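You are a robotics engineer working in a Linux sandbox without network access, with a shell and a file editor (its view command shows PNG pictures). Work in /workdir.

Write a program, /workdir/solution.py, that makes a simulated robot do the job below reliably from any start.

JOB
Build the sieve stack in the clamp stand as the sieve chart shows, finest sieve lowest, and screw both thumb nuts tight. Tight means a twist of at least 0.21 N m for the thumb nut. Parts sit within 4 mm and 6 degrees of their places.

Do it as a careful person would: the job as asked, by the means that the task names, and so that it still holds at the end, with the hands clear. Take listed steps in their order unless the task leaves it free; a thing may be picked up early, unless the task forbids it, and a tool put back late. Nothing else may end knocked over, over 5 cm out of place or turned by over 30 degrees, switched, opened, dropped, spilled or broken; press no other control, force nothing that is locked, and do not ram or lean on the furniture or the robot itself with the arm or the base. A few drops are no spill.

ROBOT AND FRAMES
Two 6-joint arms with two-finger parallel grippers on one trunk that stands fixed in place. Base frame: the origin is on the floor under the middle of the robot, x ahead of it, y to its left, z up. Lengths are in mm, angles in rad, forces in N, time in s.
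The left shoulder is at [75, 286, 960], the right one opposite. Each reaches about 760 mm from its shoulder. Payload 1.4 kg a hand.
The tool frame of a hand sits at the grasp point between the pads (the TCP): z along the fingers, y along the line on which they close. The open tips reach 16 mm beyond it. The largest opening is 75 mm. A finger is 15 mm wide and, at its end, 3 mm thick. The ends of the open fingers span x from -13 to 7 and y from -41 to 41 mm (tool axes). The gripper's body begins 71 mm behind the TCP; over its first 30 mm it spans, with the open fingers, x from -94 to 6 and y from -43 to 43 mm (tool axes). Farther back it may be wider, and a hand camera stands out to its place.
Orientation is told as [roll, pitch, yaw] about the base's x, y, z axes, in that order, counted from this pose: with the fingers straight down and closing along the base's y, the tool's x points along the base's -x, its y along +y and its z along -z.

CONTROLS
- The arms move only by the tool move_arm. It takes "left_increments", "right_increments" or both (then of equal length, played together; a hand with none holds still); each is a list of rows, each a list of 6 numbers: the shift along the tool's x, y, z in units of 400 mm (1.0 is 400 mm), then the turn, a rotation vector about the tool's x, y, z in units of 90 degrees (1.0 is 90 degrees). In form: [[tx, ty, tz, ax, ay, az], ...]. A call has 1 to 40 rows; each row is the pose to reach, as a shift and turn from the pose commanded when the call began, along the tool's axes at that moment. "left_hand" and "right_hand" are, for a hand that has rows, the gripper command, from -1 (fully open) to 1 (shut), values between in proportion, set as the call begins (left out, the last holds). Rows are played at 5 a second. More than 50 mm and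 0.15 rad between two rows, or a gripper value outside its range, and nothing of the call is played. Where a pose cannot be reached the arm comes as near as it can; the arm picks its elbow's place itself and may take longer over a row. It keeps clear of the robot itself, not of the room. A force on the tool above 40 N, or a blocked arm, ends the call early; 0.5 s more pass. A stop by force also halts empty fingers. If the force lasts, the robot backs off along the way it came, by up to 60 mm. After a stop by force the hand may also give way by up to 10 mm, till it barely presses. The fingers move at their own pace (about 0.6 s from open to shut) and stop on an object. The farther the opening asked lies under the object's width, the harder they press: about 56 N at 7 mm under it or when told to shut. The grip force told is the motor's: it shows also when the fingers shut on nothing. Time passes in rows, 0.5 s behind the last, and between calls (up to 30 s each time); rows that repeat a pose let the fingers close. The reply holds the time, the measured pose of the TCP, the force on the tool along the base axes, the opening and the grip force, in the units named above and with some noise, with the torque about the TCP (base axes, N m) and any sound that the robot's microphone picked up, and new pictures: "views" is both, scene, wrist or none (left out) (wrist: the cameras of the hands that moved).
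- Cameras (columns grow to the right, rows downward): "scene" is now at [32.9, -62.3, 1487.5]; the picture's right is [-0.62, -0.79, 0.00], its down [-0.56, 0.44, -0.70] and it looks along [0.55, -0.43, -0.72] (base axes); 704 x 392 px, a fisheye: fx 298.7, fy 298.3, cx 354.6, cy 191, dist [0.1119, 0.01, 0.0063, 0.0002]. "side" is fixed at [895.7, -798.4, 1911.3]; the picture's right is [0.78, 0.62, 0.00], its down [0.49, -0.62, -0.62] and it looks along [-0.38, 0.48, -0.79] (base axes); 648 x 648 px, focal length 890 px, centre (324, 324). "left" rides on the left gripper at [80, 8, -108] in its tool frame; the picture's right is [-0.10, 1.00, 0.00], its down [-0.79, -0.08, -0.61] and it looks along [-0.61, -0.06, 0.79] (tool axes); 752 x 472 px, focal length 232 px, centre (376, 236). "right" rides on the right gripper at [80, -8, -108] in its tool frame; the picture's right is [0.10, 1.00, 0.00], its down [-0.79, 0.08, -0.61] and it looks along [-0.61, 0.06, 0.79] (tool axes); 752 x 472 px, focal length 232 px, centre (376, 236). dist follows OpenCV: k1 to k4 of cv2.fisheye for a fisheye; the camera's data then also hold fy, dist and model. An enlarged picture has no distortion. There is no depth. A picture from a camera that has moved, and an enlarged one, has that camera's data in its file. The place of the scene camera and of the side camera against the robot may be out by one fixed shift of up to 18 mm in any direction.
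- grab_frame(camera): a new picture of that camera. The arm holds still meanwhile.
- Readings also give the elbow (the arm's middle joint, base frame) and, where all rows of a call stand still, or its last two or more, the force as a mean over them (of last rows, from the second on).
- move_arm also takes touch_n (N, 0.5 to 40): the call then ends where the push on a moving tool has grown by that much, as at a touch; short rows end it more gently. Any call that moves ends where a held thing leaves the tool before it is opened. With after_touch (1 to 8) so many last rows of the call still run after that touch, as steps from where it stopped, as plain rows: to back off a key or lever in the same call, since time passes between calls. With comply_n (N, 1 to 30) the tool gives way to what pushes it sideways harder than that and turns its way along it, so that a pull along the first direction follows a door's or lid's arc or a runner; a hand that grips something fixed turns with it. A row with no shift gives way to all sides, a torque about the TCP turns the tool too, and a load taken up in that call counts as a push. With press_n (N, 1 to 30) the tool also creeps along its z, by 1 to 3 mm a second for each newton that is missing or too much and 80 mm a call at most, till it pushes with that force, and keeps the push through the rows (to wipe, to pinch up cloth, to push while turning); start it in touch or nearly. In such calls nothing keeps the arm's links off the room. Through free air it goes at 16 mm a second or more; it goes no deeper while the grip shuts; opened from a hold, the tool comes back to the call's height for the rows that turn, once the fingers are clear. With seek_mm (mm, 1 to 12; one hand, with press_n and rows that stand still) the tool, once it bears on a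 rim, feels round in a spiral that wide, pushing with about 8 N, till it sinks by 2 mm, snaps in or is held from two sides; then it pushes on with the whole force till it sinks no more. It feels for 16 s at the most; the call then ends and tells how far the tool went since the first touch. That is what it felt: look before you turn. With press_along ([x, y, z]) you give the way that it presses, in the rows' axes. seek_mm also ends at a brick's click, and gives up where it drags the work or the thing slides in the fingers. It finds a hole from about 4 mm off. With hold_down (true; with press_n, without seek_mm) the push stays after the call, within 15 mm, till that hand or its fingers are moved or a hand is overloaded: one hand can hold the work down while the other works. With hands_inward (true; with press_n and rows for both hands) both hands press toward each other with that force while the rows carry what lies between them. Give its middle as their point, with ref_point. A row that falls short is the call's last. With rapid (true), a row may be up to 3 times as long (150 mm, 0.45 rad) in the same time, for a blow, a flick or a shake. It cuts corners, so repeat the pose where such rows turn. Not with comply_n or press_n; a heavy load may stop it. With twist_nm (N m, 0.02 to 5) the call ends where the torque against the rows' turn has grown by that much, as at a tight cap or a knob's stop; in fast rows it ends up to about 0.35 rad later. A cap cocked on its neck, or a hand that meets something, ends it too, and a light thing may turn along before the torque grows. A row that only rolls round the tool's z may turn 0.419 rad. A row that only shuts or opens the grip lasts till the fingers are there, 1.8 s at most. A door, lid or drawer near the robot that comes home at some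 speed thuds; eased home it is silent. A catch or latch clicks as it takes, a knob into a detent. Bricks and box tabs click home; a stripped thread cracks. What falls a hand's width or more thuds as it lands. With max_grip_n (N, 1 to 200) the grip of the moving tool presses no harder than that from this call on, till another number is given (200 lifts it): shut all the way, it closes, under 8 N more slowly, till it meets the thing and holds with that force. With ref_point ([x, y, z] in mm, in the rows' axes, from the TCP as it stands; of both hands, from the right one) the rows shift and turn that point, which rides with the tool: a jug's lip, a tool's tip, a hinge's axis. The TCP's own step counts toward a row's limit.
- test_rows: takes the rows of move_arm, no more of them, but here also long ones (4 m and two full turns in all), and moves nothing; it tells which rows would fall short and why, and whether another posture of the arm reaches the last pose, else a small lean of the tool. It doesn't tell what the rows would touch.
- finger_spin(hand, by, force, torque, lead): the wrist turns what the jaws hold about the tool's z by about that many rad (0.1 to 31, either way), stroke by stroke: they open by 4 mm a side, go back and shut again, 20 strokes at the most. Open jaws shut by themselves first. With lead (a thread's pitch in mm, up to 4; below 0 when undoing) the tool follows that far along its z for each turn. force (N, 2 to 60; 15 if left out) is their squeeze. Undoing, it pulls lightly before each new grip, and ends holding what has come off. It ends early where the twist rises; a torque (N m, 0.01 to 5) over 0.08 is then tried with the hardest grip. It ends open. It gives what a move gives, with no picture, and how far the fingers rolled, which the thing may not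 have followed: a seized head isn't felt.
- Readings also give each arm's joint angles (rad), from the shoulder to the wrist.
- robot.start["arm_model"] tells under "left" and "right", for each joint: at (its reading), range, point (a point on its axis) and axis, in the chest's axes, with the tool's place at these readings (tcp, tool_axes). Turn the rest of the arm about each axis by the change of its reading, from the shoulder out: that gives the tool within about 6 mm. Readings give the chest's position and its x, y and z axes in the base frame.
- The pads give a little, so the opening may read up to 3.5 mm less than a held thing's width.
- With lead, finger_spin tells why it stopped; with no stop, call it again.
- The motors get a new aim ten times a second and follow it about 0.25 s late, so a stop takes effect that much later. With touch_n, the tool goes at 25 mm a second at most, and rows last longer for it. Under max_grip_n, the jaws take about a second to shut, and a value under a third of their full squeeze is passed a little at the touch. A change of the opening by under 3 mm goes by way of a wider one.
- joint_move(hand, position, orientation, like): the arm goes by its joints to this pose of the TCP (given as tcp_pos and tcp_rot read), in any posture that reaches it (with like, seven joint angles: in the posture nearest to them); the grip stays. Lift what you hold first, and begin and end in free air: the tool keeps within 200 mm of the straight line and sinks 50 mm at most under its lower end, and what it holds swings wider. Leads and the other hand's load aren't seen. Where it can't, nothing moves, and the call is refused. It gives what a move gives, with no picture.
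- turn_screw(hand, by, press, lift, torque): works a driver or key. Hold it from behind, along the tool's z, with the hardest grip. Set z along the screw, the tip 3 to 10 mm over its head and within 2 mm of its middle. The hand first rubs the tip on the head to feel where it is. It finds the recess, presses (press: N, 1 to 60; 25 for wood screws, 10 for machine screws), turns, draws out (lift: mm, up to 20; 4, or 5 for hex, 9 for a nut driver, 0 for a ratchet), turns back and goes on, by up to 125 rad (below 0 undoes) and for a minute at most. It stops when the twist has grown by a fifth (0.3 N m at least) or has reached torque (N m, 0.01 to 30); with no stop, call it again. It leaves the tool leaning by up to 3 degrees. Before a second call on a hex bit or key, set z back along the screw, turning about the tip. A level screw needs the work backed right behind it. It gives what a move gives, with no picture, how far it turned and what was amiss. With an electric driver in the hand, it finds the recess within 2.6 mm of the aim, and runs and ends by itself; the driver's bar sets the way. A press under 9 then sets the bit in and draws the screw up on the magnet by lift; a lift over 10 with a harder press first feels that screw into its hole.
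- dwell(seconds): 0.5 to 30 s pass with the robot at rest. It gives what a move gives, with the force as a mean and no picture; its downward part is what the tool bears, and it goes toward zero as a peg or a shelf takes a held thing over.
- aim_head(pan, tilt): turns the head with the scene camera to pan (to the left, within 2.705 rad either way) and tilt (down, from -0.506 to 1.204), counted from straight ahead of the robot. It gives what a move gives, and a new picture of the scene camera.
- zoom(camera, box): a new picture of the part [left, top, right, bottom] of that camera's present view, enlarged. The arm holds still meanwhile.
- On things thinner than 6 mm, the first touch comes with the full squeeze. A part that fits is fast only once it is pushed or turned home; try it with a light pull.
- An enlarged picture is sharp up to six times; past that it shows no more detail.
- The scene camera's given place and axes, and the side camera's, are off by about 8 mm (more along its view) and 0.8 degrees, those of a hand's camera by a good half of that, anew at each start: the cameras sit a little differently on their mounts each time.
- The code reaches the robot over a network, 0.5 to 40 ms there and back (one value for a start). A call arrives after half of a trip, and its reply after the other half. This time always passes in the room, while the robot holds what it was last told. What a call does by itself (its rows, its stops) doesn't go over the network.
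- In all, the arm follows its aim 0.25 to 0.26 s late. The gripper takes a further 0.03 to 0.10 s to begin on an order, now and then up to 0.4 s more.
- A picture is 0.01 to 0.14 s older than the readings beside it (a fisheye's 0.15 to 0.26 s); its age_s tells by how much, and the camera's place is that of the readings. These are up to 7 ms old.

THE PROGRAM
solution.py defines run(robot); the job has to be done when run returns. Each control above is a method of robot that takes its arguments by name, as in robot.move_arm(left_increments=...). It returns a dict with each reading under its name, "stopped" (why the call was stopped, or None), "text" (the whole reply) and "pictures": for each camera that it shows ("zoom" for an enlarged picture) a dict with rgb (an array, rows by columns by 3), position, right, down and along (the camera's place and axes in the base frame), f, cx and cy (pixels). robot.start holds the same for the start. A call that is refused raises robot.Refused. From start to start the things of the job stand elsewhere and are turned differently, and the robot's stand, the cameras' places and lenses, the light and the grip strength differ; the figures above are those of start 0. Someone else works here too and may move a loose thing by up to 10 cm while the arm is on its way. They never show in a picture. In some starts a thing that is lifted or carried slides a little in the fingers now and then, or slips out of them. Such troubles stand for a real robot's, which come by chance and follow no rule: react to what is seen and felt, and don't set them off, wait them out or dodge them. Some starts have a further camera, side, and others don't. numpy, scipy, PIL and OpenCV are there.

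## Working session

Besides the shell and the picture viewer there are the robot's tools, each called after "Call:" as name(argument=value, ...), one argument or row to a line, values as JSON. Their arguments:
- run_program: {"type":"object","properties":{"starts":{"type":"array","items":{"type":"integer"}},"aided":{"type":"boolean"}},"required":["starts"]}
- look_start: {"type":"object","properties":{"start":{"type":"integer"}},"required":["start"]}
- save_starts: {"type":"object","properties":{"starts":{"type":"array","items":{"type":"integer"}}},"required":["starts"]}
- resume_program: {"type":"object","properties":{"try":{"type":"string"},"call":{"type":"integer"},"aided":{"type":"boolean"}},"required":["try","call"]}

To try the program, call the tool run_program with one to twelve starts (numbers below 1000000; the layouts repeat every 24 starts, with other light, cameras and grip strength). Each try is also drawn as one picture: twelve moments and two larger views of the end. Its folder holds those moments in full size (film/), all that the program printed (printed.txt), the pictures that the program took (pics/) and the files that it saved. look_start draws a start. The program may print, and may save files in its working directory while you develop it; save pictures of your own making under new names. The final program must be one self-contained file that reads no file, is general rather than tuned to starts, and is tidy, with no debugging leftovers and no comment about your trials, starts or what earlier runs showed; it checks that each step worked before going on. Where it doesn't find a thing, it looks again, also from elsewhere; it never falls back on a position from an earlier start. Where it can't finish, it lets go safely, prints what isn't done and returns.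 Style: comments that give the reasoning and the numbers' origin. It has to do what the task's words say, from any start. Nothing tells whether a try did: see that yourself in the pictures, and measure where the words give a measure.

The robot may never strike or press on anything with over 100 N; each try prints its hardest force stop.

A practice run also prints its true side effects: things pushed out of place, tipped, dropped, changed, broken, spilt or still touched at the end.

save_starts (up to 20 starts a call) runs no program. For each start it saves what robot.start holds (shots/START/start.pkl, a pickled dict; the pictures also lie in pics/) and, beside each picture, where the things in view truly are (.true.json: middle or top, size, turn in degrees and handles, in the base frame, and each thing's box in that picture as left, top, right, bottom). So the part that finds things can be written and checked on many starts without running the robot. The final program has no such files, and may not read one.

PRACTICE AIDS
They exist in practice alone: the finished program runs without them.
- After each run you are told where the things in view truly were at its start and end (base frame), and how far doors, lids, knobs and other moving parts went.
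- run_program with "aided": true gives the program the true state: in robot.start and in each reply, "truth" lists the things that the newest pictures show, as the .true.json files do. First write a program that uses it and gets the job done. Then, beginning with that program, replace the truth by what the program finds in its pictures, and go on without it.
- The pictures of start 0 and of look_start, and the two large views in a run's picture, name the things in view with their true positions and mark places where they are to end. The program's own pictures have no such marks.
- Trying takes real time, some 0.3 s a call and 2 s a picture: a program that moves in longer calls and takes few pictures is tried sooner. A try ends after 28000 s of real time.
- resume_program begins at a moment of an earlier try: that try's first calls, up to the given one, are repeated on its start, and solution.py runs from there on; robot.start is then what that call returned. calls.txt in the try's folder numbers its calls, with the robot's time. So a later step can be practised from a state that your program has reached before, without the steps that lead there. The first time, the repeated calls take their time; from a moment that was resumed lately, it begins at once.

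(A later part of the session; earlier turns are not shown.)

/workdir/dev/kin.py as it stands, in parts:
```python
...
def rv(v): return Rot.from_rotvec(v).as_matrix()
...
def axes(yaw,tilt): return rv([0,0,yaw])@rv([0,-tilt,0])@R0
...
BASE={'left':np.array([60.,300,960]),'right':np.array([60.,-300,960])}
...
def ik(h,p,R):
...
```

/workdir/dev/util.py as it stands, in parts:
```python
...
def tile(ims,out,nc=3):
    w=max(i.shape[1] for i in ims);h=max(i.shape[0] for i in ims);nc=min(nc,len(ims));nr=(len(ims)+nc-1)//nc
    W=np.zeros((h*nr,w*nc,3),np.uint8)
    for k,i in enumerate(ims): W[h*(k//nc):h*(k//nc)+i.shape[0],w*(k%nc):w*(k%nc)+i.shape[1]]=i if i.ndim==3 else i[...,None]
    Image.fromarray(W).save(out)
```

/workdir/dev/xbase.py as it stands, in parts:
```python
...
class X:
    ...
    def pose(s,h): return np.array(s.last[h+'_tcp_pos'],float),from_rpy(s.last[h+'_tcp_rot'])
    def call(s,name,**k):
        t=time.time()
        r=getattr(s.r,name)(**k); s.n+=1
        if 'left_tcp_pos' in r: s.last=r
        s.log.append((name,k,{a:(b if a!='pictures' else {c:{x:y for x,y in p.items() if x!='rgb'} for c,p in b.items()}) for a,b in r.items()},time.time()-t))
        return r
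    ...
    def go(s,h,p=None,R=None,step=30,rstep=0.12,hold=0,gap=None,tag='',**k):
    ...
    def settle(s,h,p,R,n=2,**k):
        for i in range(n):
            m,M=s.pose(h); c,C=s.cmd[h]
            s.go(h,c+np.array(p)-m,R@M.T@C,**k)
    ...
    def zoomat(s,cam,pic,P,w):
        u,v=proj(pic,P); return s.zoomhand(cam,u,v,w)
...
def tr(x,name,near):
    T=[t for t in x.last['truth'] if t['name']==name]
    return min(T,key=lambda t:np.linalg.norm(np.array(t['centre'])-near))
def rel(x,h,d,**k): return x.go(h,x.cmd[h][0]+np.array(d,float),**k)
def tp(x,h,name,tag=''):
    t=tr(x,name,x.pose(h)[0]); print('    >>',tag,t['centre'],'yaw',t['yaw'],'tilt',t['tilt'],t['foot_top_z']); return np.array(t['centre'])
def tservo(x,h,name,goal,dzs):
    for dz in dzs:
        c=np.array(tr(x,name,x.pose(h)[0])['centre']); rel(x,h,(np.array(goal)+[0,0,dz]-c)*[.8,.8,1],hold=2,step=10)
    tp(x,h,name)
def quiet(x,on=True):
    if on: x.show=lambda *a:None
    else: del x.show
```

```bash
cd /workdir; cat > dev/lay.py <<'E'
import json,glob,numpy as np
def layout(s):
    out=[]
    for f in sorted(glob.glob(f'/workdir/shots/{s}/pics/*.true.json')):
        for t in json.load(open(f))['things']:
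            if not any(t['name']==o['name'] and t['centre']==o['centre'] for o in out): out.append(t)
    return out
if __name__=='__main__':
    for s in range(24):
        L=layout(s)
        if s+24<40: L+= [t for t in layout(s+24) if not any(t['name']==o['name'] and np.hypot(*(np.array(t['centre'])-o['centre'])[:2])<15 for o in L)] if 0 else []
        g=lambda n:[(int(t['centre'][0]),int(t['centre'][1])) for t in L if n in t['name']]
        print(s,'ST',g('clamp stand'),'bar',g('bar'),[t['yaw'] for t in L if 'bar' in t['name']],'lid',g('lid'),'nut',g('nut'),'slv',g('sleeve'),'pan',g('pan'),'sv',g('test sieve'))
E
python3 dev/lay.py | sed 's/, /,/g'
```

```text
0 ST [(565,-140)] bar [(396,-223)] [-85.0] lid [(449,-494)] nut [(491,-290),(598,-370)] slv [(403,-387),(494,-4)] pan [(571,13)] sv [(424,1),(468,-374),(527,103),(457,-93),(560,-290),(417,94)]
1 ST [(515,-90)] bar [(362,-163)] [-90.0] lid [(384,-302)] nut [(362,-393),(412,-173)] slv [(448,-73),(430,-121)] pan [(481,47)] sv [(371,44),(491,-449),(473,148),(372,-36),(503,-340),(367,131)]
2 ST [(565,-90)] bar [(418,-194)] [-97.0] lid [(410,-324)] nut [(483,-271),(403,-397)] slv [(423,53),(470,-168)] pan [(608,46)] sv [(516,44),(594,-392),(577,159),(470,-69),(564,-280),(475,131)]
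3 ST [(465,60)] bar [(310,-65)] [93.0] lid [(362,-254)] nut [(487,-274),(357,-178)] slv [(378,-3),(376,44)] pan [(489,188)] sv [(383,203),(487,-175),(473,277),(335,112),(467,-78),(378,295)]
4 ST [(515,10)] bar [(372,-83)] [-92.0] lid [(371,-310)] nut [(438,-98),(532,-351)] slv [(448,-177),(367,-216)] pan [(509,138)] sv [(406,145),(546,-213),(543,232),(396,55),(516,-115),(447,239)]
5 ST [(465,10)] bar [(315,-78)] [-90.0] lid [(321,-207)] nut [(369,-112),(393,-187)] slv [(481,254),(326,-282)] pan [(473,147)] sv [(323,139),(420,-257),(408,237),(348,46),(470,-136),(310,231)]
6 ST [(565,-90)] bar [(411,-184)] [-81.0] lid [(478,-453)] nut [(577,-313),(474,-163)] slv [(480,-114),(473,-352)] pan [(587,48)] sv [(459,46),(585,-386),(563,140),(453,-53),(563,-218),(467,129)]
7 ST [] bar [(417,-40)] [-86.0] lid [(423,-158)] nut [(487,128),(493,-128)] slv [(489,46),(498,-231)] pan [(563,193)] sv [(411,193),(591,-224),(575,289),(565,-125),(428,-287),(434,280)]
8 ST [(515,-90)] bar [(342,-223)] [-87.0] lid [(417,-264)] nut [(531,-328),(490,-428)] slv [(429,-140),(459,42)] pan [(560,35)] sv [(388,47),(398,-360),(523,121),(410,-36),(508,-215),(380,138)]
9 ST [(565,-90)] bar [(426,-193)] [-103.0] lid [(408,-416)] nut [(448,-331),(515,-319)] slv [(491,-245),(577,-310)] pan [(573,31)] sv [(436,77),(572,-412),(576,150),(430,-18),(573,-215),(397,157)]
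10 ST [(565,10)] bar [(415,-82)] [-93.0] lid [(457,-224)] nut [(421,-310),(468,-116)] slv [(407,105),(593,-200)] pan [(606,137)] sv [(441,163),(564,-275),(580,219),(447,38),(565,-131),(460,250)]
11 ST [] bar [(361,-144)] [-90.0] lid [(385,-268)] nut [(424,-205),(450,-266)] slv [(317,133),(409,-342)] pan [(470,90)] sv [(385,97),(521,-321),(541,180),(421,-18),(520,-177),(459,196)]
12 ST [(615,10)] bar [(501,-71)] [-58.0] lid [(489,-216)] nut [(557,-237),(542,-318)] slv [(416,-137),(540,133)] pan [(612,142)] sv [(434,155),(620,-215),(613,230),(482,56),(612,-139),(523,216)]
13 ST [(465,-90)] bar [(311,-196)] [-94.0] lid [(409,-451)] nut [(340,-332),(317,-386)] slv [(370,-115),(406,-358)] pan [(493,47)] sv [(405,48),(476,-316),(475,136),(328,-40),(446,-221),(347,140)]
14 ST [(515,-140)] bar [(359,-236)] [-92.0] lid [(417,-402)] nut [(350,1),(414,-320)] slv [(344,-358),(420,-204)] pan [(532,-2)] sv [(415,4),(518,-492),(542,82),(399,-82),(514,-274),(456,92)]
15 ST [(565,10)] bar [(441,-111)] [-95.0] lid [(466,-335)] nut [(461,-238),(541,-351)] slv [(514,-99),(385,-242)] pan [(540,145)] sv [(426,145),(560,-215),(568,228),(419,63),(572,-120),(443,224)]
16 ST [] bar [(363,-168)] [-84.0] lid [(375,-412)] nut [(516,-242),(336,-308)] slv [(331,59),(476,-334)] pan [(513,50)] sv [(406,45),(538,-348),(525,143),(403,-35),(445,-230),(418,145)]
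17 ST [(565,10)] bar [(506,-154)] [-93.0] lid [(438,-217)] nut [(537,-315),(477,-313)] slv [(513,162),(527,-263)] pan [(576,152)] sv [(445,141),(574,-192),(556,240),(415,19),(433,-94),(461,238)]
18 ST [(565,-90)] bar [(440,-226)] [176.0] lid [(451,-424)] nut [(403,-344),(497,37)] slv [(502,-350),(502,-113)] pan [(562,47)] sv [(435,47),(575,-328),(569,129),(431,-70),(566,-240),(415,127)]
19 ST [(515,-140)] bar [(350,-213)] [-94.0] lid [(372,-394)] nut [(443,69),(500,-453)] slv [(436,-197),(547,-472)] pan [(558,4)] sv [(442,-5),(477,-354),(519,96),(381,-93),(481,-270),(361,82)]
20 ST [(515,-40)] bar [(360,-136)] [-89.0] lid [(405,-353)] nut [(410,-191),(551,-362)] slv [(367,97),(407,-83)] pan [(558,101)] sv [(456,116),(448,-260),(559,205),(391,19),(506,-173),(364,168)]
21 ST [(515,-90)] bar [(346,-230)] [-93.0] lid [(416,-265)] nut [(493,-264),(484,-209)] slv [(479,43),(383,-124)] pan [(554,51)] sv [(396,41),(540,-405),(479,145),(395,-64),(428,-403),(384,157)]
22 ST [(565,-140)] bar [(401,-211)] [-83.0] lid [(487,-369)] nut [(589,-435),(391,-381)] slv [(562,-364),(482,-207)] pan [(502,-4)] sv [(407,-47),(455,-476),(545,96),(471,-142),(575,-290),(456,94)]
23 ST [(515,10)] bar [(371,-72)] [-96.0] lid [(338,-239)] nut [(419,-223),(473,-230)] slv [(459,230),(436,-47)] pan [(524,150)] sv [(393,152),(459,-322),(565,253),(396,68),(514,-122),(386,238)]
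```

View /workdir/runs/010_start0/film.png

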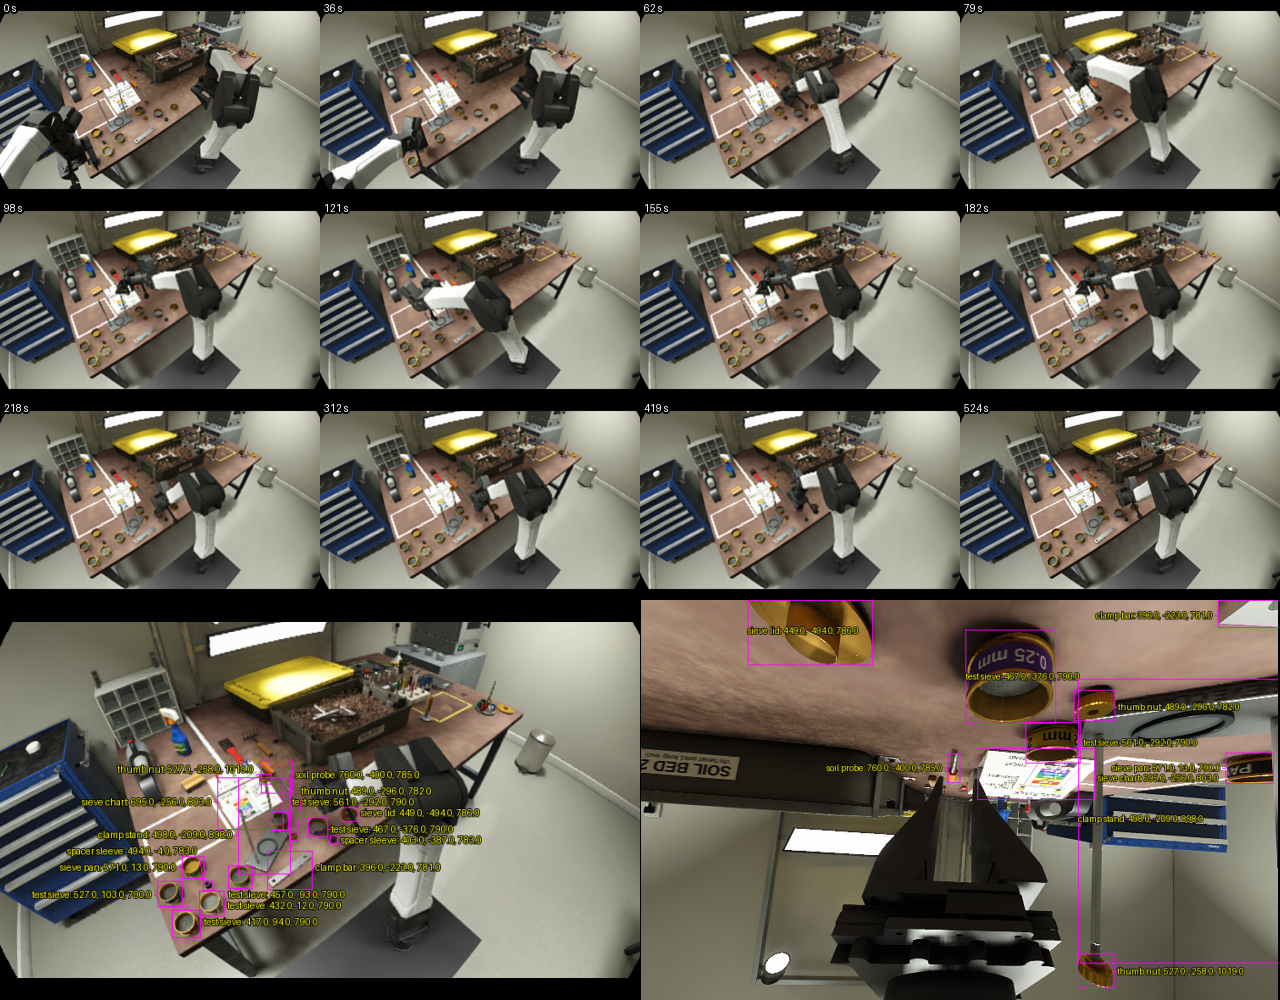

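```bash
cd /workdir
cat > /tmp/a.py <<'E'
import sys; sys.path.insert(0,'dev')
from kin import *
S=[(465,60),(465,10),(465,-90),(515,10),(515,-40),(515,-90),(515,-140),(565,60),(565,10),(565,-90),(565,-140),(615,10)]
def good(h,p,R,m=6):
    q,sl=ik(h,np.array(p,float),R)
    return sl>m and abs(q[3])<1.46 and abs(q[4])<1.42 and abs(q[5])<1.98
for s in S:
    out=[]
    for h,sg in(('left',-1),('right',1)):
        for off in(-12,0,25):
            th=[t for t in range(30,100,2) if all(good(h,(s[0],s[1]+sg*off,z),axes(sg*90*D,t*D)) for z in(995,1042))]
            out.append(f"{h[0]}{off}:{(th[0],th[-1]) if th else '-'}")
    o2=[]
    for h,sg in(('left',-1),('right',1)):
        for z in(820,960,1000):
            th=[t for t in range(20,80) if good(h,(s[0],s[1],z),axes(sg*(10 if z<900 else 25)*D,t*D))]
            o2.append(th[0] if th else '-')
        for rod in (-sg,sg):
            p=np.array([s[0],s[1]+58*rod,1040.]); y=np.arctan2(*(p-BASE[h])[1::-1])
            th=[t for t in range(20,80) if good(h,p,axes(y,t*D))]
            o2.append(f"r{th[0] if th else '-'}")
    print(s,' '.join(out),o2)
E
python3 /tmp/a.py; ls runs/009_start0/pics | grep png | tr '\n' ' '
```

```text
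(465, 60) l-12:(40, 92) l0:(40, 94) l25:(40, 94) r-12:(50, 98) r0:(50, 98) r25:(54, 98) [20, 20, 20, 'r20', 'r30', 20, 28, 33, 'r30', 'r45']
(465, 10) l-12:(42, 96) l0:(42, 96) l25:(46, 98) r-12:(44, 96) r0:(44, 98) r25:(48, 98) [20, 20, 23, 'r23', 'r36', 20, 21, 26, 'r24', 'r38']
(465, -90) l-12:(52, 98) l0:(54, 98) l25:(58, 98) r-12:(42, 82) r0:(40, 84) r25:(40, 94) [23, 33, 37, 'r34', 'r49', 20, 20, 20, 'r20', 'r26']
(515, 10) l-12:(58, 96) l0:(58, 98) l25:(60, 98) r-12:(58, 98) r0:(60, 98) r25:(62, 98) [20, 27, 32, 'r31', 'r43', 20, 29, 34, 'r33', 'r46']
(515, -40) l-12:(60, 98) l0:(62, 98) l25:(64, 98) r-12:(56, 94) r0:(58, 96) r25:(58, 96) [23, 33, 38, 'r36', 'r49', 20, 23, 28, 'r29', 'r40']
(515, -90) l-12:(64, 98) l0:(66, 98) l25:(68, 98) r-12:(58, 82) r0:(56, 82) r25:(56, 94) [32, 40, 45, 'r41', 'r56', 20, 20, 24, 'r25', 'r35']
(515, -140) l-12:(70, 98) l0:(72, 98) l25:(76, 98) r-12:- r0:(72, 80) r25:(60, 82) [43, 49, 53, 'r47', 'r64', 20, 20, 20, 'r22', 'r30']
(565, 60) l-12:(76, 84) l0:(76, 96) l25:(74, 98) r-12:(76, 98) r0:(76, 98) r25:(78, 98) [20, 31, 35, 'r36', 'r46', 37, 44, 49, 'r46', 'r60']
(565, 10) l-12:(74, 98) l0:(74, 98) l25:(74, 98) r-12:(74, 98) r0:(74, 98) r25:(74, 98) [26, 36, 40, 'r40', 'r51', 29, 38, 42, 'r42', 'r54']
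(565, -90) l-12:(78, 98) l0:(78, 98) l25:(82, 98) r-12:(80, 82) r0:(78, 82) r25:(76, 86) [42, 49, 53, 'r49', 'r65', 20, 28, 33, 'r34', 'r43']
(565, -140) l-12:(84, 98) l0:(84, 98) l25:(90, 98) r-12:- r0:- r25:- [53, 57, 61, 'r55', 'r73', 20, 25, 30, 'r32', 'r39']
(615, 10) l-12:(86, 98) l0:(86, 98) l25:(86, 98) r-12:(86, 98) r0:(86, 98) r25:(88, 98) [37, 45, 49, 'r49', 'r60', 40, 47, 51, 'r50', 'r62']
000_left.png 000_right.png 000_scene.png 000_side.png 007_left.png 009_left.png 010_zoom.png 011_zoom.png 012_side.png 035_right.png 042_zoom.png 049_zoom.png 
```

```bash
cd /workdir; cat > dev/e6.py <<'E'
Z=np.array([0,0,1.])
CAMP={'left':np.array([80,8,-108.]),'right':np.array([80,-8,-108.])}
def hz(x,h,P,w):
    p,R=x.pose(h); s=-1 if h=='left' else 1
    C=np.array([[.1*s,1,0],[-.79,.08*s,-.61],[-.61,.06*s,.79]]); d=C@(R.T@(np.array(P)-p)-CAMP[h])
    u,v=376+232*d[0]/d[2],236+232*d[1]/d[2]; hh=w*472/752
    u=np.clip(u,w/2+1,751-w/2); v=np.clip(v,hh/2+1,471-hh/2)
    return x.call('zoom',camera=h,box=[int(u-w/2),int(v-hh/2),int(u+w/2),int(v+hh/2)])
def carry(x,h,name,near,tilt,zt,g0,g1,goal,yawp,yaw=None,hover=9):
    x.call('grab_frame',camera='side')
    for i in range(3):
        c=np.array(tr(x,name,near)['centre']); near=c
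        y=np.arctan2(*(c-BASE[h])[1::-1]) if yaw is None else (tr(x,name,near)['yaw']%180)*D
        R=axes(y,tilt*D); P=np.array([c[0]-1,c[1]-1.5,zt])
        if i==0: x.go(h,[min(P[0],450),P[1],880],R,gap=g0)
        x.go(h,P+60*Z,R,hold=3); x.settle(h,P+32*Z,R,1,hold=2)
        if np.linalg.norm(tr(x,name,near)['centre']-c)<3: break
        print('moved',name); x.go(h,P+70*Z,R)
    hz(x,h,c,330)
    x.settle(h,P+12*Z,R,1,hold=2); x.settle(h,P,R,1,hold=2); hz(x,h,c,250)
    x.go(h,gap=g1,hold=5); rel(x,h,[0,0,55],hold=2)
    n=tr(x,name,x.pose(h)[0]); p,M=x.pose(h); print(x.n,name,'held',(n['centre']-p)@M,n['tilt'],x.last[h+'_finger_gap'],x.last[h+'_force'])
    R=axes(yawp*D,tilt*D); G=np.array(goal,float); zz=G[2]+zt-c[2]+25
    x.go(h,[min(P[0],460),P[1],x.cmd[h][0][2]]); x.go(h,[460,G[1]-15,x.cmd[h][0][2]],R); x.go(h,[470,G[1]-15,max(zz,850)],R); x.go(h,[G[0],G[1],zz],R,hold=3)
    x.call('grab_frame',camera=h)
    tservo(x,h,name,G,[18,hover+3,hover]); hz(x,h,G-12*Z,280)
    for dz in (6,4,2,0,-2,-4,-6):
        z0=tr(x,name,x.pose(h)[0])['centre'][2]; tservo(x,h,name,G,[dz])
        if dz<3 and tr(x,name,x.pose(h)[0])['centre'][2]==z0: break
    print('   F',x.last[h+'_force'],x.last['stopped'])
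    rel(x,h,[0,0,2]); x.go(h,gap=g0,hold=3); c=tr(x,name,x.pose(h)[0])['centre']; rel(x,h,[0,0,40],hold=2); hz(x,h,G-12*Z,330)
    t=tr(x,name,c); print(x.n,'placed',t['centre'],t['tilt'],t['foot_top_z'],'stand',tr(x,'clamp stand',c)['centre'],'t',x.last['t'])
    rel(x,h,[-100,-15,0]); return t
def main(x):
    h='right'; quiet(x)
    x.go('left',[230,450,1020],axes(30*D,0))
    x.go(h,[380,-300,900],axes(0,35*D))
    top=787+5
    for name,near in (('sieve pan',(571,13)),)+tuple(('test sieve',p) for p in ((424,1),(468,-374),(527,103),(457,-93),(560,-290),(417,94))):
        t=carry(x,h,name,np.array([*near,790.]),38,800,15,42,[565,-140,top+10] if name=='sieve pan' else [*t['centre'][:2],top+10],8)
        top=t['foot_top_z'][1]
    t=carry(x,h,'sieve lid',np.array([449,-494,786.]),38,801,50,0,[*t['centre'][:2],top+6],8); top=t['foot_top_z'][1]
    t=carry(x,h,'clamp bar',np.array([396,-223,781.]),42,794,50,0,[*t['centre'][:2],top+6],0,yaw=1)
E
cat dev/kin.py dev/xbase.py dev/e6.py > solution.py; grep -n ">>" runs/009_start0/printed.txt | head -5 | cut -c1-200; grep -n -B1 ">>" runs/009_start0/printed.txt | head -4 | cut -c1-200
```

```text
1:    >>  [440.0, 6.0, 790.0] yaw 4.0 tilt 0 [775.0, 805.0]
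3:    >>  [442.0, 7.0, 790.0] yaw -3.0 tilt 1 [775.0, 806.0]
5:    >>  [431.0, 13.0, 856.0] yaw -4.0 tilt 4 [838.0, 873.0]
6:    >>  [430.0, 13.0, 857.0] yaw -6.0 tilt 5 [839.0, 875.0]
8:    >>  [487.0, 71.0, 929.0] yaw -38.0 tilt 3 [912.0, 946.0]
1:    >>  [440.0, 6.0, 790.0] yaw 4.0 tilt 0 [775.0, 805.0]
2-6 inside t14.0 p [432.   -6.5 810.5] e [ 8.8 -4.4 10.4] er [-1.03 -2.42  0.41] F [-0.3, 1.5, 9.0] T [-0.08, 0.17, -0.03] g 33.3 0.0  
3:    >>  [442.0, 7.0, 790.0] yaw -3.0 tilt 1 [775.0, 806.0]
4-7  t15.5 p [423.5  -0.6 878.4] e [ 0.3  1.5 -1.7] er [ 0.39 -0.04 -0.06] F [-0.1, 0.2, -1.6] T [-0.02, -0.03, -0.03] g 33.8 0.0  
```

Call:
run_program(
  starts=[0],
  aided=true,
)

```text
start 0: the program ran to its end; ended at 310 s after 257 calls; force stops 0; side effects: none; picture: runs/011_start0/film.png
truly, at the start (base frame, mm): sieve pan middle [571.0, 13.0, 790.0], turned -97.0 degrees; test sieve middle [424.0, 1.0, 790.0], turned -14.0 degrees; test sieve middle [468.0, -374.0, 790.0], turned -65.0 degrees; test sieve middle [527.0, 103.0, 790.0], turned -38.0 degrees; test sieve middle [457.0, -93.0, 790.0], turned -123.0 degrees; test sieve middle [560.0, -290.0, 790.0], turned -87.0 degrees; test sieve middle [417.0, 94.0, 790.0], turned -76.0 degrees; sieve lid middle [449.0, -494.0, 786.0], turned 25.0 degrees; clamp bar middle [396.0, -223.0, 781.0], turned -85.0 degrees; spacer sleeve middle [403.0, -387.0, 783.0], turned -10.0 degrees; spacer sleeve middle [494.0, -4.0, 783.0], turned -66.0 degrees; thumb nut middle [491.0, -290.0, 782.0], turned -104.0 degrees; thumb nut middle [598.0, -370.0, 782.0], turned -17.0 degrees; clamp stand middle [565.0, -140.0, 898.0], turned -90.0 degrees
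truly, at the end (base frame, mm): sieve pan middle [566.0, -140.0, 804.0], turned -119.0 degrees; test sieve middle [566.0, -140.0, 828.0], turned -40.0 degrees; test sieve middle [566.0, -141.0, 852.0], turned -45.0 degrees; test sieve middle [567.0, -141.0, 876.0], turned -64.0 degrees; test sieve middle [567.0, -141.0, 900.0], turned -142.0 degrees; test sieve middle [566.0, -141.0, 924.0], turned -77.0 degrees; test sieve middle [566.0, -141.0, 948.0], turned -107.0 degrees; sieve lid middle [566.0, -140.0, 968.0], turned 61.0 degrees; clamp bar middle [568.0, -141.0, 985.0], turned -180.0 degrees; spacer sleeve middle [403.0, -387.0, 783.0], turned -10.0 degrees; spacer sleeve middle [494.0, -4.0, 783.0], turned -66.0 degrees; thumb nut middle [491.0, -290.0, 782.0], turned -104.0 degrees; thumb nut middle [598.0, -370.0, 782.0], turned -17.0 degrees; clamp stand middle [565.0, -140.0, 898.0], turned -90.0 degrees; sieve chart middle [695.0, -256.0, 803.0], turned -89.0 degrees; low spot switch middle [830.0, -199.0, 840.0], turned to 18.0 degrees (shut -18.0, open 18.0)
truly, parts that move: low spot switch turns from -18 (shut) to 18 (open) degrees: 18 at the start, 18 to 18 on the way, 18 at the end; high spot switch turns from -18 (shut) to 18 (open) degrees: 18 at the start, 18 to 18 on the way, 18 at the end; light bar switch turns from -18 (shut) to 18 (open) degrees: 18 at the start, 18 to 18 on the way, 18 at the end
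laced [567.0, -140.0, 876.0] 0 [861.0, 891.0] stand [565.0, -140.0, 898.0] t 144.9
128 test sieve held [ 7.87 -0.73  9.33] 0 33.7 [-0.4, 0.0, -2.3]
    >>  [567.0, -140.0, 911.0] yaw -140.0 tilt 1 [895.0, 926.0]
    >>  [568.0, -140.0, 907.0] yaw -140.0 tilt 1 [891.0, 922.0]
    >>  [567.0, -140.0, 903.0] yaw -141.0 tilt 1 [888.0, 919.0]
    >>  [567.0, -140.0, 903.0] yaw -141.0 tilt 1 [888.0, 919.0]
   F [0.3, 0.7, 0.8] None
144 placed [566.0, -141.0, 900.0] 0 [885.0, 915.0] stand [565.0, -140.0, 898.0] t 175.4
155 test sieve held [ 7.56 -0.83  7.54] 1 34.9 [-0.1, -1.0, -1.9]
    >>  [566.0, -141.0, 934.0] yaw -78.0 tilt 1 [918.0, 950.0]
    >>  [568.0, -140.0, 933.0] yaw -78.0 tilt 1 [918.0, 949.0]
    >>  [566.0, -141.0, 925.0] yaw -78.0 tilt 1 [909.0, 941.0]
    >>  [566.0, -141.0, 925.0] yaw -78.0 tilt 1 [909.0, 941.0]
   F [1.7, 1.4, -0.4] None
171 placed [566.0, -141.0, 924.0] 0 [909.0, 939.0] stand [565.0, -140.0, 898.0] t 208.6
182 test sieve held [11.92 -3.91 12.86] 3 35.5 [0.3, 0.1, -1.7]
    >>  [564.0, -142.0, 955.0] yaw -109.0 tilt 3 [937.0, 972.0]
    >>  [565.0, -141.0, 956.0] yaw -109.0 tilt 3 [939.0, 973.0]
    >>  [566.0, -141.0, 955.0] yaw -109.0 tilt 3 [938.0, 972.0]
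    >>  [566.0, -141.0, 952.0] yaw -109.0 tilt 3 [935.0, 969.0]
    >>  [568.0, -140.0, 950.0] yaw -109.0 tilt 3 [933.0, 967.0]
    >>  [568.0, -139.0, 950.0] yaw -109.0 tilt 3 [933.0, 966.0]
   F [0.7, 1.0, 7.7] None
200 placed [566.0, -141.0, 948.0] 0 [933.0, 963.0] stand [565.0, -140.0, 898.0] t 245.4
211 sieve lid held [ 9.73  1.56 13.09] 0 22.5 [0.2, 0.2, -2.6]
    >>  [565.0, -142.0, 974.0] yaw 60.0 tilt 2 [962.0, 986.0]
    >>  [566.0, -142.0, 976.0] yaw 59.0 tilt 2 [964.0, 988.0]
    >>  [566.0, -142.0, 973.0] yaw 59.0 tilt 2 [961.0, 985.0]
    >>  [566.0, -142.0, 973.0] yaw 59.0 tilt 2 [961.0, 985.0]
   F [1.2, 0.1, 0.1] None
227 placed [565.0, -141.0, 968.0] 0 [957.0, 979.0] stand [565.0, -140.0, 898.0] t 275.9
238 clamp bar held [ 8.57 -0.49 11.4 ] 2 22.9 [1.4, 0.6, -2.1]
    >>  [565.0, -141.0, 995.0] yaw -180.0 tilt 1 [988.0, 1003.0]
    >>  [565.0, -141.0, 990.0] yaw -180.0 tilt 2 [982.0, 998.0]
    >>  [565.0, -141.0, 990.0] yaw -180.0 tilt 2 [982.0, 998.0]
    >>  [566.0, -141.0, 986.0] yaw -180.0 tilt 2 [979.0, 994.0]
    >>  [567.0, -141.0, 985.0] yaw -180.0 tilt 1 [978.0, 993.0]
    >>  [568.0, -141.0, 985.0] yaw -180.0 tilt 1 [979.0, 992.0]
   F [1.6, 1.5, 3.2] None
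256 placed [568.0, -141.0, 985.0] 0 [979.0, 991.0] stand [565.0, -140.0, 898.0] t 308.8
```

```bash
cd /workdir
grep -v ">>" runs/011_start0/printed.txt | head -14; ls runs/011_start0/pics | grep png | tr '\n' ' '; cat dev/util.py
```

```text
12 sieve pan held [10.04 -1.55 10.55] 1 34.6 [-0.7, -0.7, -2.0]
   F [-6.7, -2.3, 14.7] None
30 placed [566.0, -140.0, 804.0] 0 [789.0, 819.0] stand [565.0, -140.0, 898.0] t 40.6
41 test sieve held [ 9.71 -1.91 10.93] 3 35.8 [0.2, 0.4, -2.6]
   F [-2.3, -0.4, 9.8] None
59 placed [565.0, -140.0, 828.0] 0 [813.0, 843.0] stand [565.0, -140.0, 898.0] t 74.3
70 test sieve held [ 6.44 -0.63  9.43] 1 33.5 [-0.5, -0.2, -2.3]
   F [-1.4, -0.9, 7.7] None
89 placed [566.0, -140.0, 852.0] 0 [837.0, 867.0] stand [565.0, -140.0, 898.0] t 110.1
100 test sieve held [11.97 -2.19 13.08] 3 36.2 [1.1, 1.5, -1.4]
   F [2.4, 0.7, 1.7] None
117 placed [567.0, -140.0, 876.0] 0 [861.0, 891.0] stand [565.0, -140.0, 898.0] t 144.9
128 test sieve held [ 7.87 -0.73  9.33] 0 33.7 [-0.4, 0.0, -2.3]
   F [0.3, 0.7, 0.8] None
000_left.png 000_right.png 000_scene.png 000_side.png 004_side.png 009_zoom.png 012_zoom.png 021_right.png 026_zoom.png 036_zoom.png 039_side.png 043_zoom.png 047_zoom.png 056_right.png 060_zoom.png 071_zoom.png 073_side.png 078_zoom.png 081_zoom.png 090_right.png 095_zoom.png 106_zoom.png 109_side.png 113_zoom.png 117_zoom.png 126_right.png 130_zoom.png 139_zoom.png 141_side.png 146_zoom.png 149_zoom.png 157_right.png 162_zoom.png 169_zoom.png 172_side.png 176_zoom.png 179_zoom.png 187_right.png 192_zoom.png 199_zoom.png 201_side.png 206_zoom.png 209_zoom.png 217_right.png 221_zoom.png 231_zoom.png 233_side.png 238_zoom.png 241_zoom.png 249_right.png 253_zoom.png 260_zoom.png 263_side.png 267_zoom.png 270_zoom.png 278_right.png 282_zoom.png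 292_zoom.png import sys,pickle,json,glob,os,cv2
sys.path.insert(0,'/workdir/dev')
from kin import *
from PIL import Image
def loadpic(f):
    p=json.load(open(f[:-4]+'.json'))
    for k in('position','right','down','along','dist'):
        if k in p:p[k]=np.array(p[k],float)
    p['rgb']=np.array(Image.open(f).convert('RGB')); return p
def pp(p,X):
    d=np.array(X,float)-p['position']
    return np.stack([p['cx']+p['f']*(d@p['right'])/(d@p['along']),p['cy']+p['f']*(d@p['down'])/(d@p['along'])],-1)
def tile(ims,out,nc=3):
    w=max(i.shape[1] for i in ims);h=max(i.shape[0] for i in ims);nc=min(nc,len(ims));nr=(len(ims)+nc-1)//nc
    W=np.zeros((h*nr,w*nc,3),np.uint8)
    for k,i in enumerate(ims): W[h*(k//nc):h*(k//nc)+i.shape[0],w*(k%nc):w*(k%nc)+i.shape[1]]=i if i.ndim==3 else i[...,None]
    Image.fromarray(W).save(out)
```

```bash
cd /workdir; cat > dev/sheet.py <<'E'
import sys; sys.path.insert(0,'/workdir/dev')
from util import *
# sheet.py run ncols scale n1 n2 ...  (hand pictures turned upright)
r,nc,sc=sys.argv[1],int(sys.argv[2]),float(sys.argv[3]); ims=[]
for n in sys.argv[4:]:
    f=glob.glob(f'/workdir/runs/{r}*/pics/{int(n):03d}_*.png')[0]; i=np.array(Image.open(f).convert('RGB'))
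    if i.shape[1]==752: i=i[::-1,::-1]
    i=cv2.resize(np.ascontiguousarray(i),None,fx=sc,fy=sc,interpolation=cv2.INTER_AREA); cv2.putText(i,n,(4,16),0,.55,(255,0,255),2); ims.append(i)
tile(ims,'/tmp/s.png',nc)
E
python3 dev/sheet.py 011 3 0.8 9 12 26 36 43 60 162 238 253; python3 -c "
import json;print(json.load(open('runs/011_start0/pics/026_zoom.json')))"
```

```text
{'position': [440.0, -164.8, 859.9], 'right': [-0.2124, 0.9753, -0.0614], 'down': [0.2416, 0.1132, 0.9637], 'along': [0.9468, 0.1898, -0.2597], 'f': 622.5, 'cx': 370.6, 'cy': 386.2, 'age_s': 0.044}
```

View /tmp/s.png

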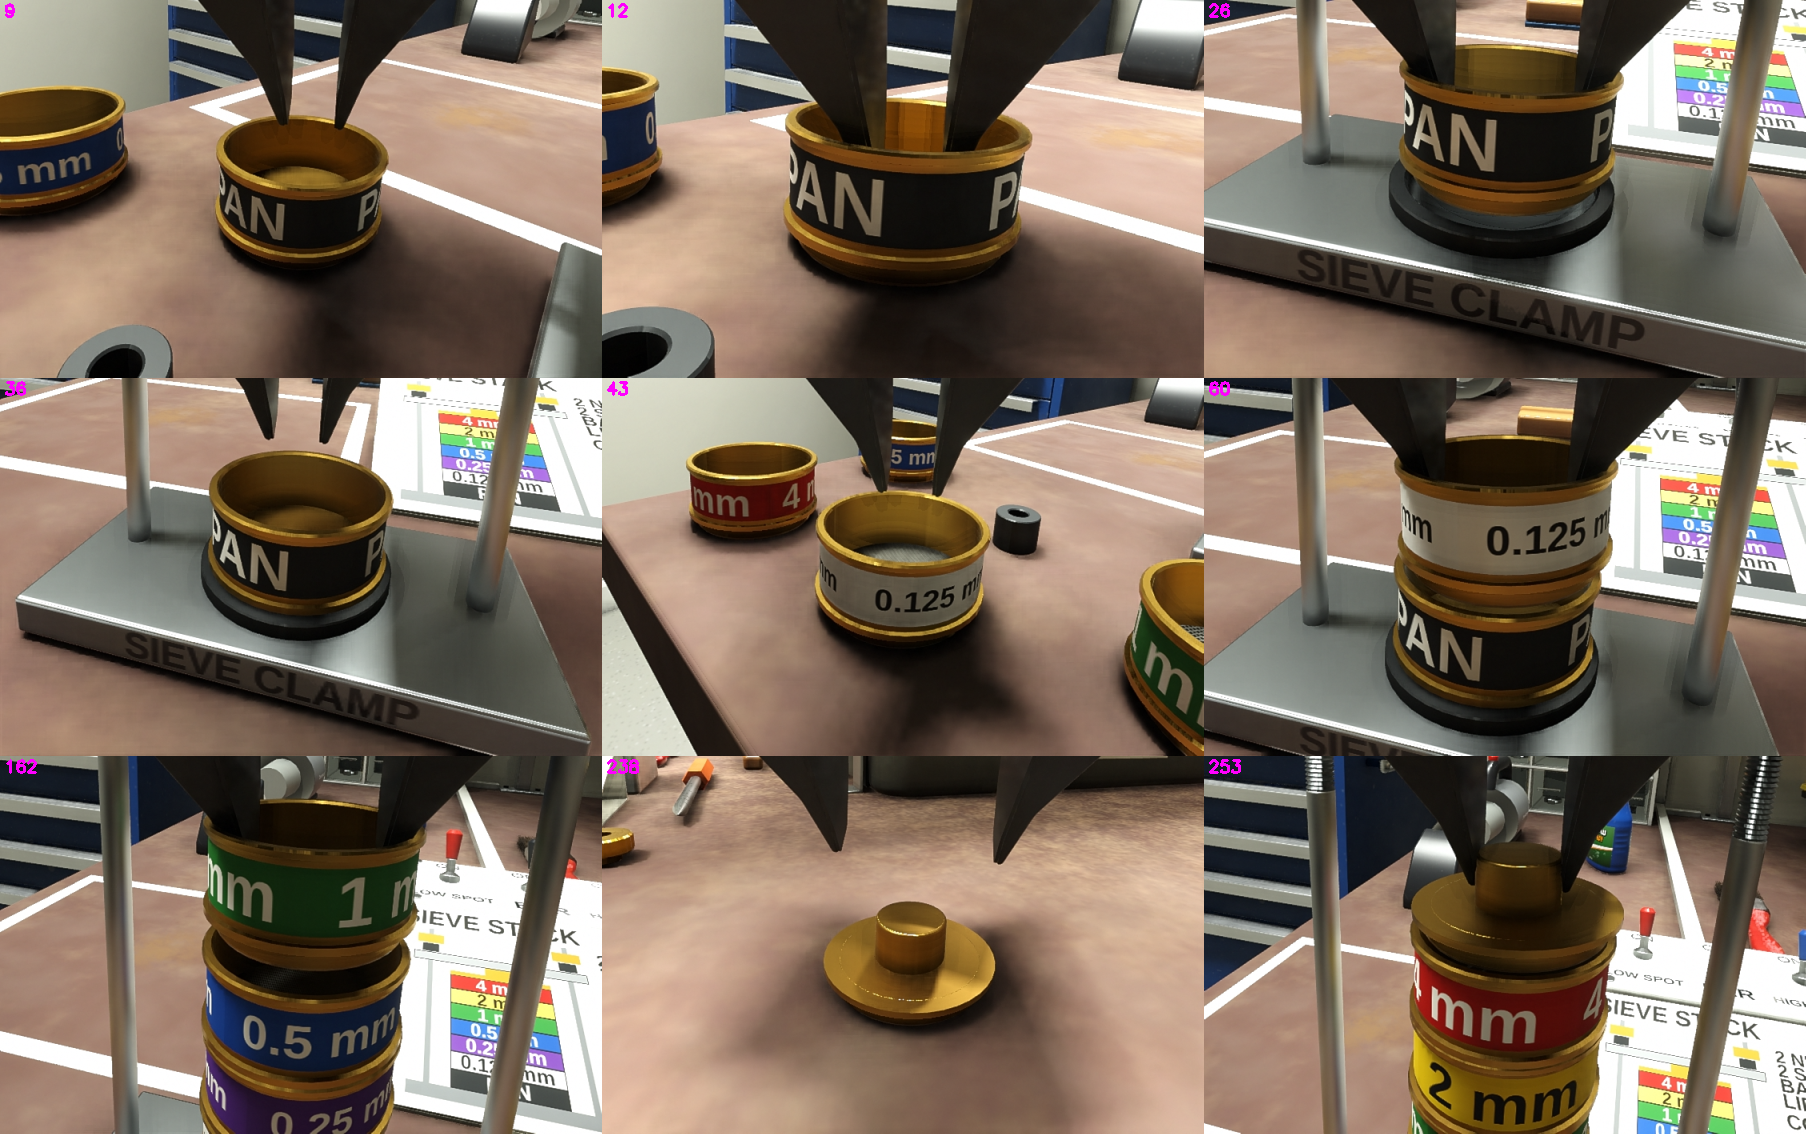

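```bash
cd /workdir; sed -n '1,8p' dev/e6.py > dev/hz.py; cat > dev/e7.py <<'E'
def main(x):
    quiet(x)
    x.go('right',[330,-380,1000],axes(0,35*D))
    h='left'
    x.go(h,[400,200,1020],axes(-10*D,50*D)); R=axes(0,86*D)
    x.go(h,[480,-150,1000],R,hold=3,gap=55); x.settle(h,[490,-155,997],R,2,hold=3); x.call('grab_frame',camera=h); print(x.pose(h))
    x.settle(h,[535,-155,1015],R,2,hold=3); x.call('grab_frame',camera=h); print(x.pose(h)); x.call('grab_frame',camera='scene')
E
cat dev/kin.py dev/xbase.py dev/hz.py dev/e7.py > solution.py
```

```text
(no output)
```

Call:
resume_program(
  try="011_start0",
  call=257,
  aided=true,
)

```text
start 0: the program ran to its end; ended at 324 s after 10 calls; force stops 0; side effects: none; picture: runs/012_start0/film.png
truly, at the start (base frame, mm): sieve pan middle [571.0, 13.0, 790.0], turned -97.0 degrees; test sieve middle [424.0, 1.0, 790.0], turned -14.0 degrees; test sieve middle [468.0, -374.0, 790.0], turned -65.0 degrees; test sieve middle [527.0, 103.0, 790.0], turned -38.0 degrees; test sieve middle [457.0, -93.0, 790.0], turned -123.0 degrees; test sieve middle [560.0, -290.0, 790.0], turned -87.0 degrees; test sieve middle [417.0, 94.0, 790.0], turned -76.0 degrees; sieve lid middle [449.0, -494.0, 786.0], turned 25.0 degrees; clamp bar middle [396.0, -223.0, 781.0], turned -85.0 degrees; spacer sleeve middle [403.0, -387.0, 783.0], turned -10.0 degrees; spacer sleeve middle [494.0, -4.0, 783.0], turned -66.0 degrees; thumb nut middle [491.0, -290.0, 782.0], turned -104.0 degrees; thumb nut middle [598.0, -370.0, 782.0], turned -17.0 degrees; clamp stand middle [565.0, -140.0, 898.0], turned -90.0 degrees
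truly, at the end (base frame, mm): sieve pan middle [566.0, -140.0, 804.0], turned -119.0 degrees; test sieve middle [566.0, -140.0, 828.0], turned -40.0 degrees; test sieve middle [566.0, -141.0, 852.0], turned -45.0 degrees; test sieve middle [567.0, -141.0, 876.0], turned -64.0 degrees; test sieve middle [567.0, -141.0, 900.0], turned -142.0 degrees; test sieve middle [566.0, -141.0, 924.0], turned -77.0 degrees; test sieve middle [566.0, -141.0, 948.0], turned -107.0 degrees; sieve lid middle [566.0, -141.0, 968.0], turned 61.0 degrees; clamp bar middle [571.0, -142.0, 985.0], turned -162.0 degrees; spacer sleeve middle [403.0, -387.0, 783.0], turned -10.0 degrees; spacer sleeve middle [494.0, -4.0, 783.0], turned -66.0 degrees; thumb nut middle [491.0, -290.0, 782.0], turned -104.0 degrees; thumb nut middle [598.0, -370.0, 782.0], turned -17.0 degrees; clamp stand middle [565.0, -140.0, 898.0], turned -90.0 degrees; sieve chart middle [695.0, -256.0, 803.0], turned -89.0 degrees; low spot switch middle [830.0, -199.0, 840.0], turned to 18.0 degrees (shut -18.0, open 18.0)
truly, parts that move: low spot switch turns from -18 (shut) to 18 (open) degrees: 18 at the start, 18 to 18 on the way, 18 at the end; high spot switch turns from -18 (shut) to 18 (open) degrees: 18 at the start, 18 to 18 on the way, 18 at the end; light bar switch turns from -18 (shut) to 18 (open) degrees: 18 at the start, 18 to 18 on the way, 18 at the end
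(array([ 490.7, -154.5,  997. ]), array([[-0.07, -0.  ,  1.  ],
       [ 0.  ,  1.  ,  0.  ],
       [-1.  ,  0.  , -0.07]]))
(array([ 535.8, -154.7, 1015.1]), array([[-0.07,  0.  ,  1.  ],
       [ 0.01,  1.  ,  0.  ],
       [-1.  ,  0.01, -0.07]]))
```

```bash
cd /workdir; ls runs/012_start0/pics | grep png | tail -4; python3 dev/sheet.py 012 3 0.85 $(ls runs/012_start0/pics | grep png | tail -3 | cut -c1-3)
```

```text
300_left.png
303_left.png
304_scene.png
```

View /tmp/s.png

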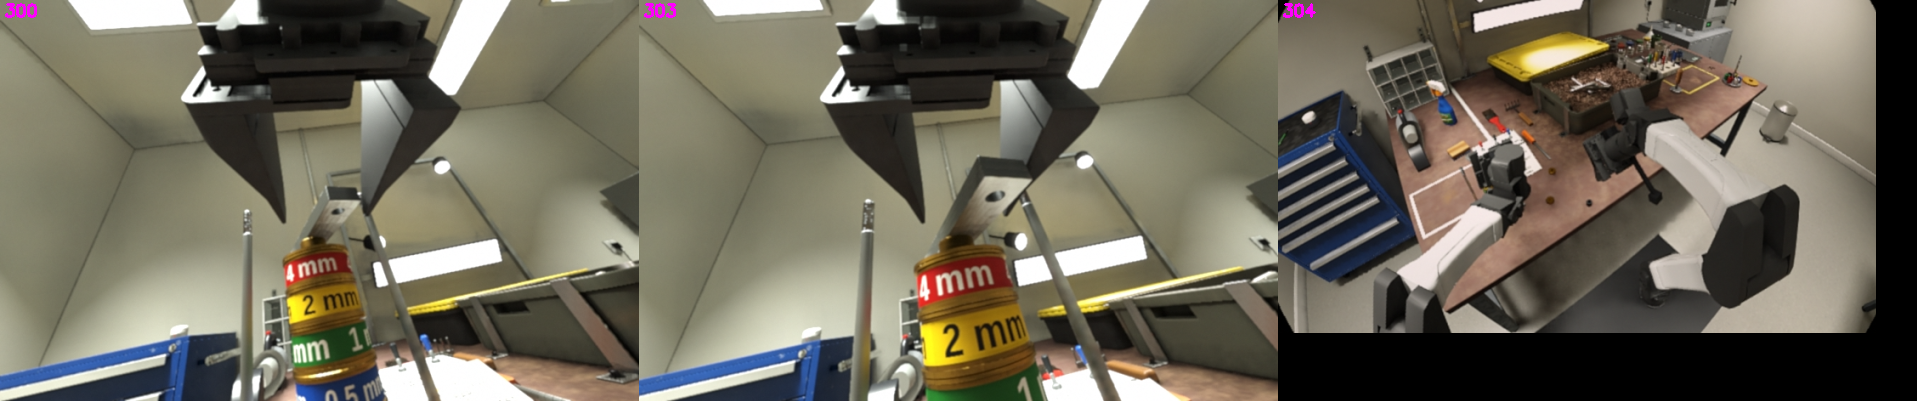

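```bash
cd /workdir; cat > dev/e8.py <<'E'
def small(x,h,name,near,rod,zc,zend):
    x.call('grab_frame',camera='side'); tilt=45*D
    for i in range(3):
        c=np.array(tr(x,name,near)['centre']); near=c
        y=np.arctan2(*(c-BASE[h])[1::-1])
        R=axes(y,tilt); P=np.array([c[0]-1-5*np.cos(y),c[1]-1.5-5*np.sin(y),794])
        if i==0: x.go(h,[min(P[0],450),P[1],880],R,gap=48)
        x.go(h,P+60*Z,R,hold=3); x.settle(h,P+32*Z,R,1,hold=2)
        if np.linalg.norm(tr(x,name,near)['centre']-c)<3: break
        print('moved',name); x.go(h,P+70*Z,R)
    hz(x,h,c,250)
    x.settle(h,P+12*Z,R,1,hold=2); x.settle(h,P,R,1,hold=2); hz(x,h,c,160)
    x.go(h,gap=0,hold=3); rel(x,h,[0,0,55],hold=2)
    n=tr(x,name,x.pose(h)[0]); p,M=x.pose(h); print(x.n,name,'held',(n['centre']-p)@M,n['tilt'],x.last[h+'_finger_gap'])
    x.call('grab_frame',camera='side')
    s=tr(x,'clamp stand',c); G=np.array([s['centre'][0]+rod*58*np.cos(s['yaw']*D),s['centre'][1]+rod*58*np.sin(s['yaw']*D),1021+zc])
    R=axes(np.arctan2(*(G-BASE[h])[1::-1]),tilt)
    x.go(h,[min(P[0],450),P[1],x.cmd[h][0][2]]); x.go(h,[470,G[1]-25,1060],R); x.go(h,[G[0]-5,G[1]-3,1060],R,hold=3)
    x.call('grab_frame',camera=h)
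    tservo(x,h,name,G,[12,7,4]); hz(x,h,G-zc*Z-5*Z,160)
    for k in range(4):
        tservo(x,h,name,G,[3,2,1,0,-2,-4])
        if tr(x,name,G)['centre'][2]<G[2]-2: break
        tservo(x,h,name,G,[8,6])
    tservo(x,h,name,G,list(np.arange(-6,zend-G[2]+1,-5)) or [-5]); hz(x,h,G-zc*Z-5*Z,160)
    x.go(h,gap=45,hold=3); rel(x,h,[-5,-2,40],hold=2); hz(x,h,G-zc*Z-15*Z,300)
    t=tr(x,name,G); print(x.n,'placed',t['centre'],t['tilt'],t['foot_top_z'],'stand',tr(x,'clamp stand',c)['centre'],'t',x.last['t'])
    rel(x,h,[-100,-15,0])
def main(x):
    quiet(x); h='left'; name='clamp bar'
    R=axes(18*D,86*D); P=np.array([548,-164,989.])
    x.go(h,P+26*Z,R,hold=2); x.settle(h,P+12*Z,R,1,hold=2); x.settle(h,P,R,2,hold=2); x.call('grab_frame',camera=h)
    x.go(h,gap=0,hold=3); tp(x,h,name,'grip'); x.call('grab_frame',camera=h); rel(x,h,[0,0,62],hold=2); tp(x,h,name,'up'); print(x.last['left_finger_gap'],x.pose(h)[0])
    x.go(h,[520,-125,1050],axes(-90*D,87*D),hold=3); tp(x,h,name,'turned')
    G=np.array([565,-140,1027.])
    def fix(dz,dx=0):
        t=tr(x,name,G); e=((-90-t['yaw']+90)%180-90)*D
        x.go(h,x.cmd[h][0]+(G+[dx,0,dz]-t['centre'])*[.8,.8,1],rv([0,0,e*.8])@x.cmd[h][1],hold=3,step=10); tp(x,h,name,str(dz)); print('      ',ik(h,*x.cmd[h]),x.last['left_force'],[k for k in x.last if 'reach' in k])
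    fix(15,-35); fix(15,-35); x.call('grab_frame',camera=h); hz(x,h,G-20*Z,400)
    for dz in (12,9,7,5): fix(dz)
    x.call('grab_frame',camera=h); hz(x,h,G-10*Z+[0,30,0],300); r=x.call('grab_frame',camera='scene'); x.zoomat('scene',r['pictures']['scene'],G,110)
    for dz in (3,1,-1,-4,-8): fix(dz)
    if tr(x,name,G)['centre'][2]>1023: return
    for dz in (-16,-24,-32,-40): fix(dz)
    x.call('grab_frame',camera=h)
    x.go(h,gap=50,hold=3); rel(x,h,[0,90,0]); x.call('grab_frame',camera=h); tp(x,h,name,'done'); print(x.n)
    x.go(h,[400,200,1020],axes(-10*D,50*D))
    h='right'
    small(x,h,'spacer sleeve',np.array([403,-387,783.]),1,8,999)
    small(x,h,'spacer sleeve',np.array([494,-4,783.]),-1,8,999)
    small(x,h,'thumb nut',np.array([491,-290,783.]),-1,7.5,1021.5)
    small(x,h,'thumb nut',np.array([598,-370,783.]),1,7.5,1021.5)
E
cat dev/kin.py dev/xbase.py dev/hz.py dev/e8.py > solution.py; tail -1 runs/012_start0/calls.txt
```

```text
267 324.2 s grab_frame
```

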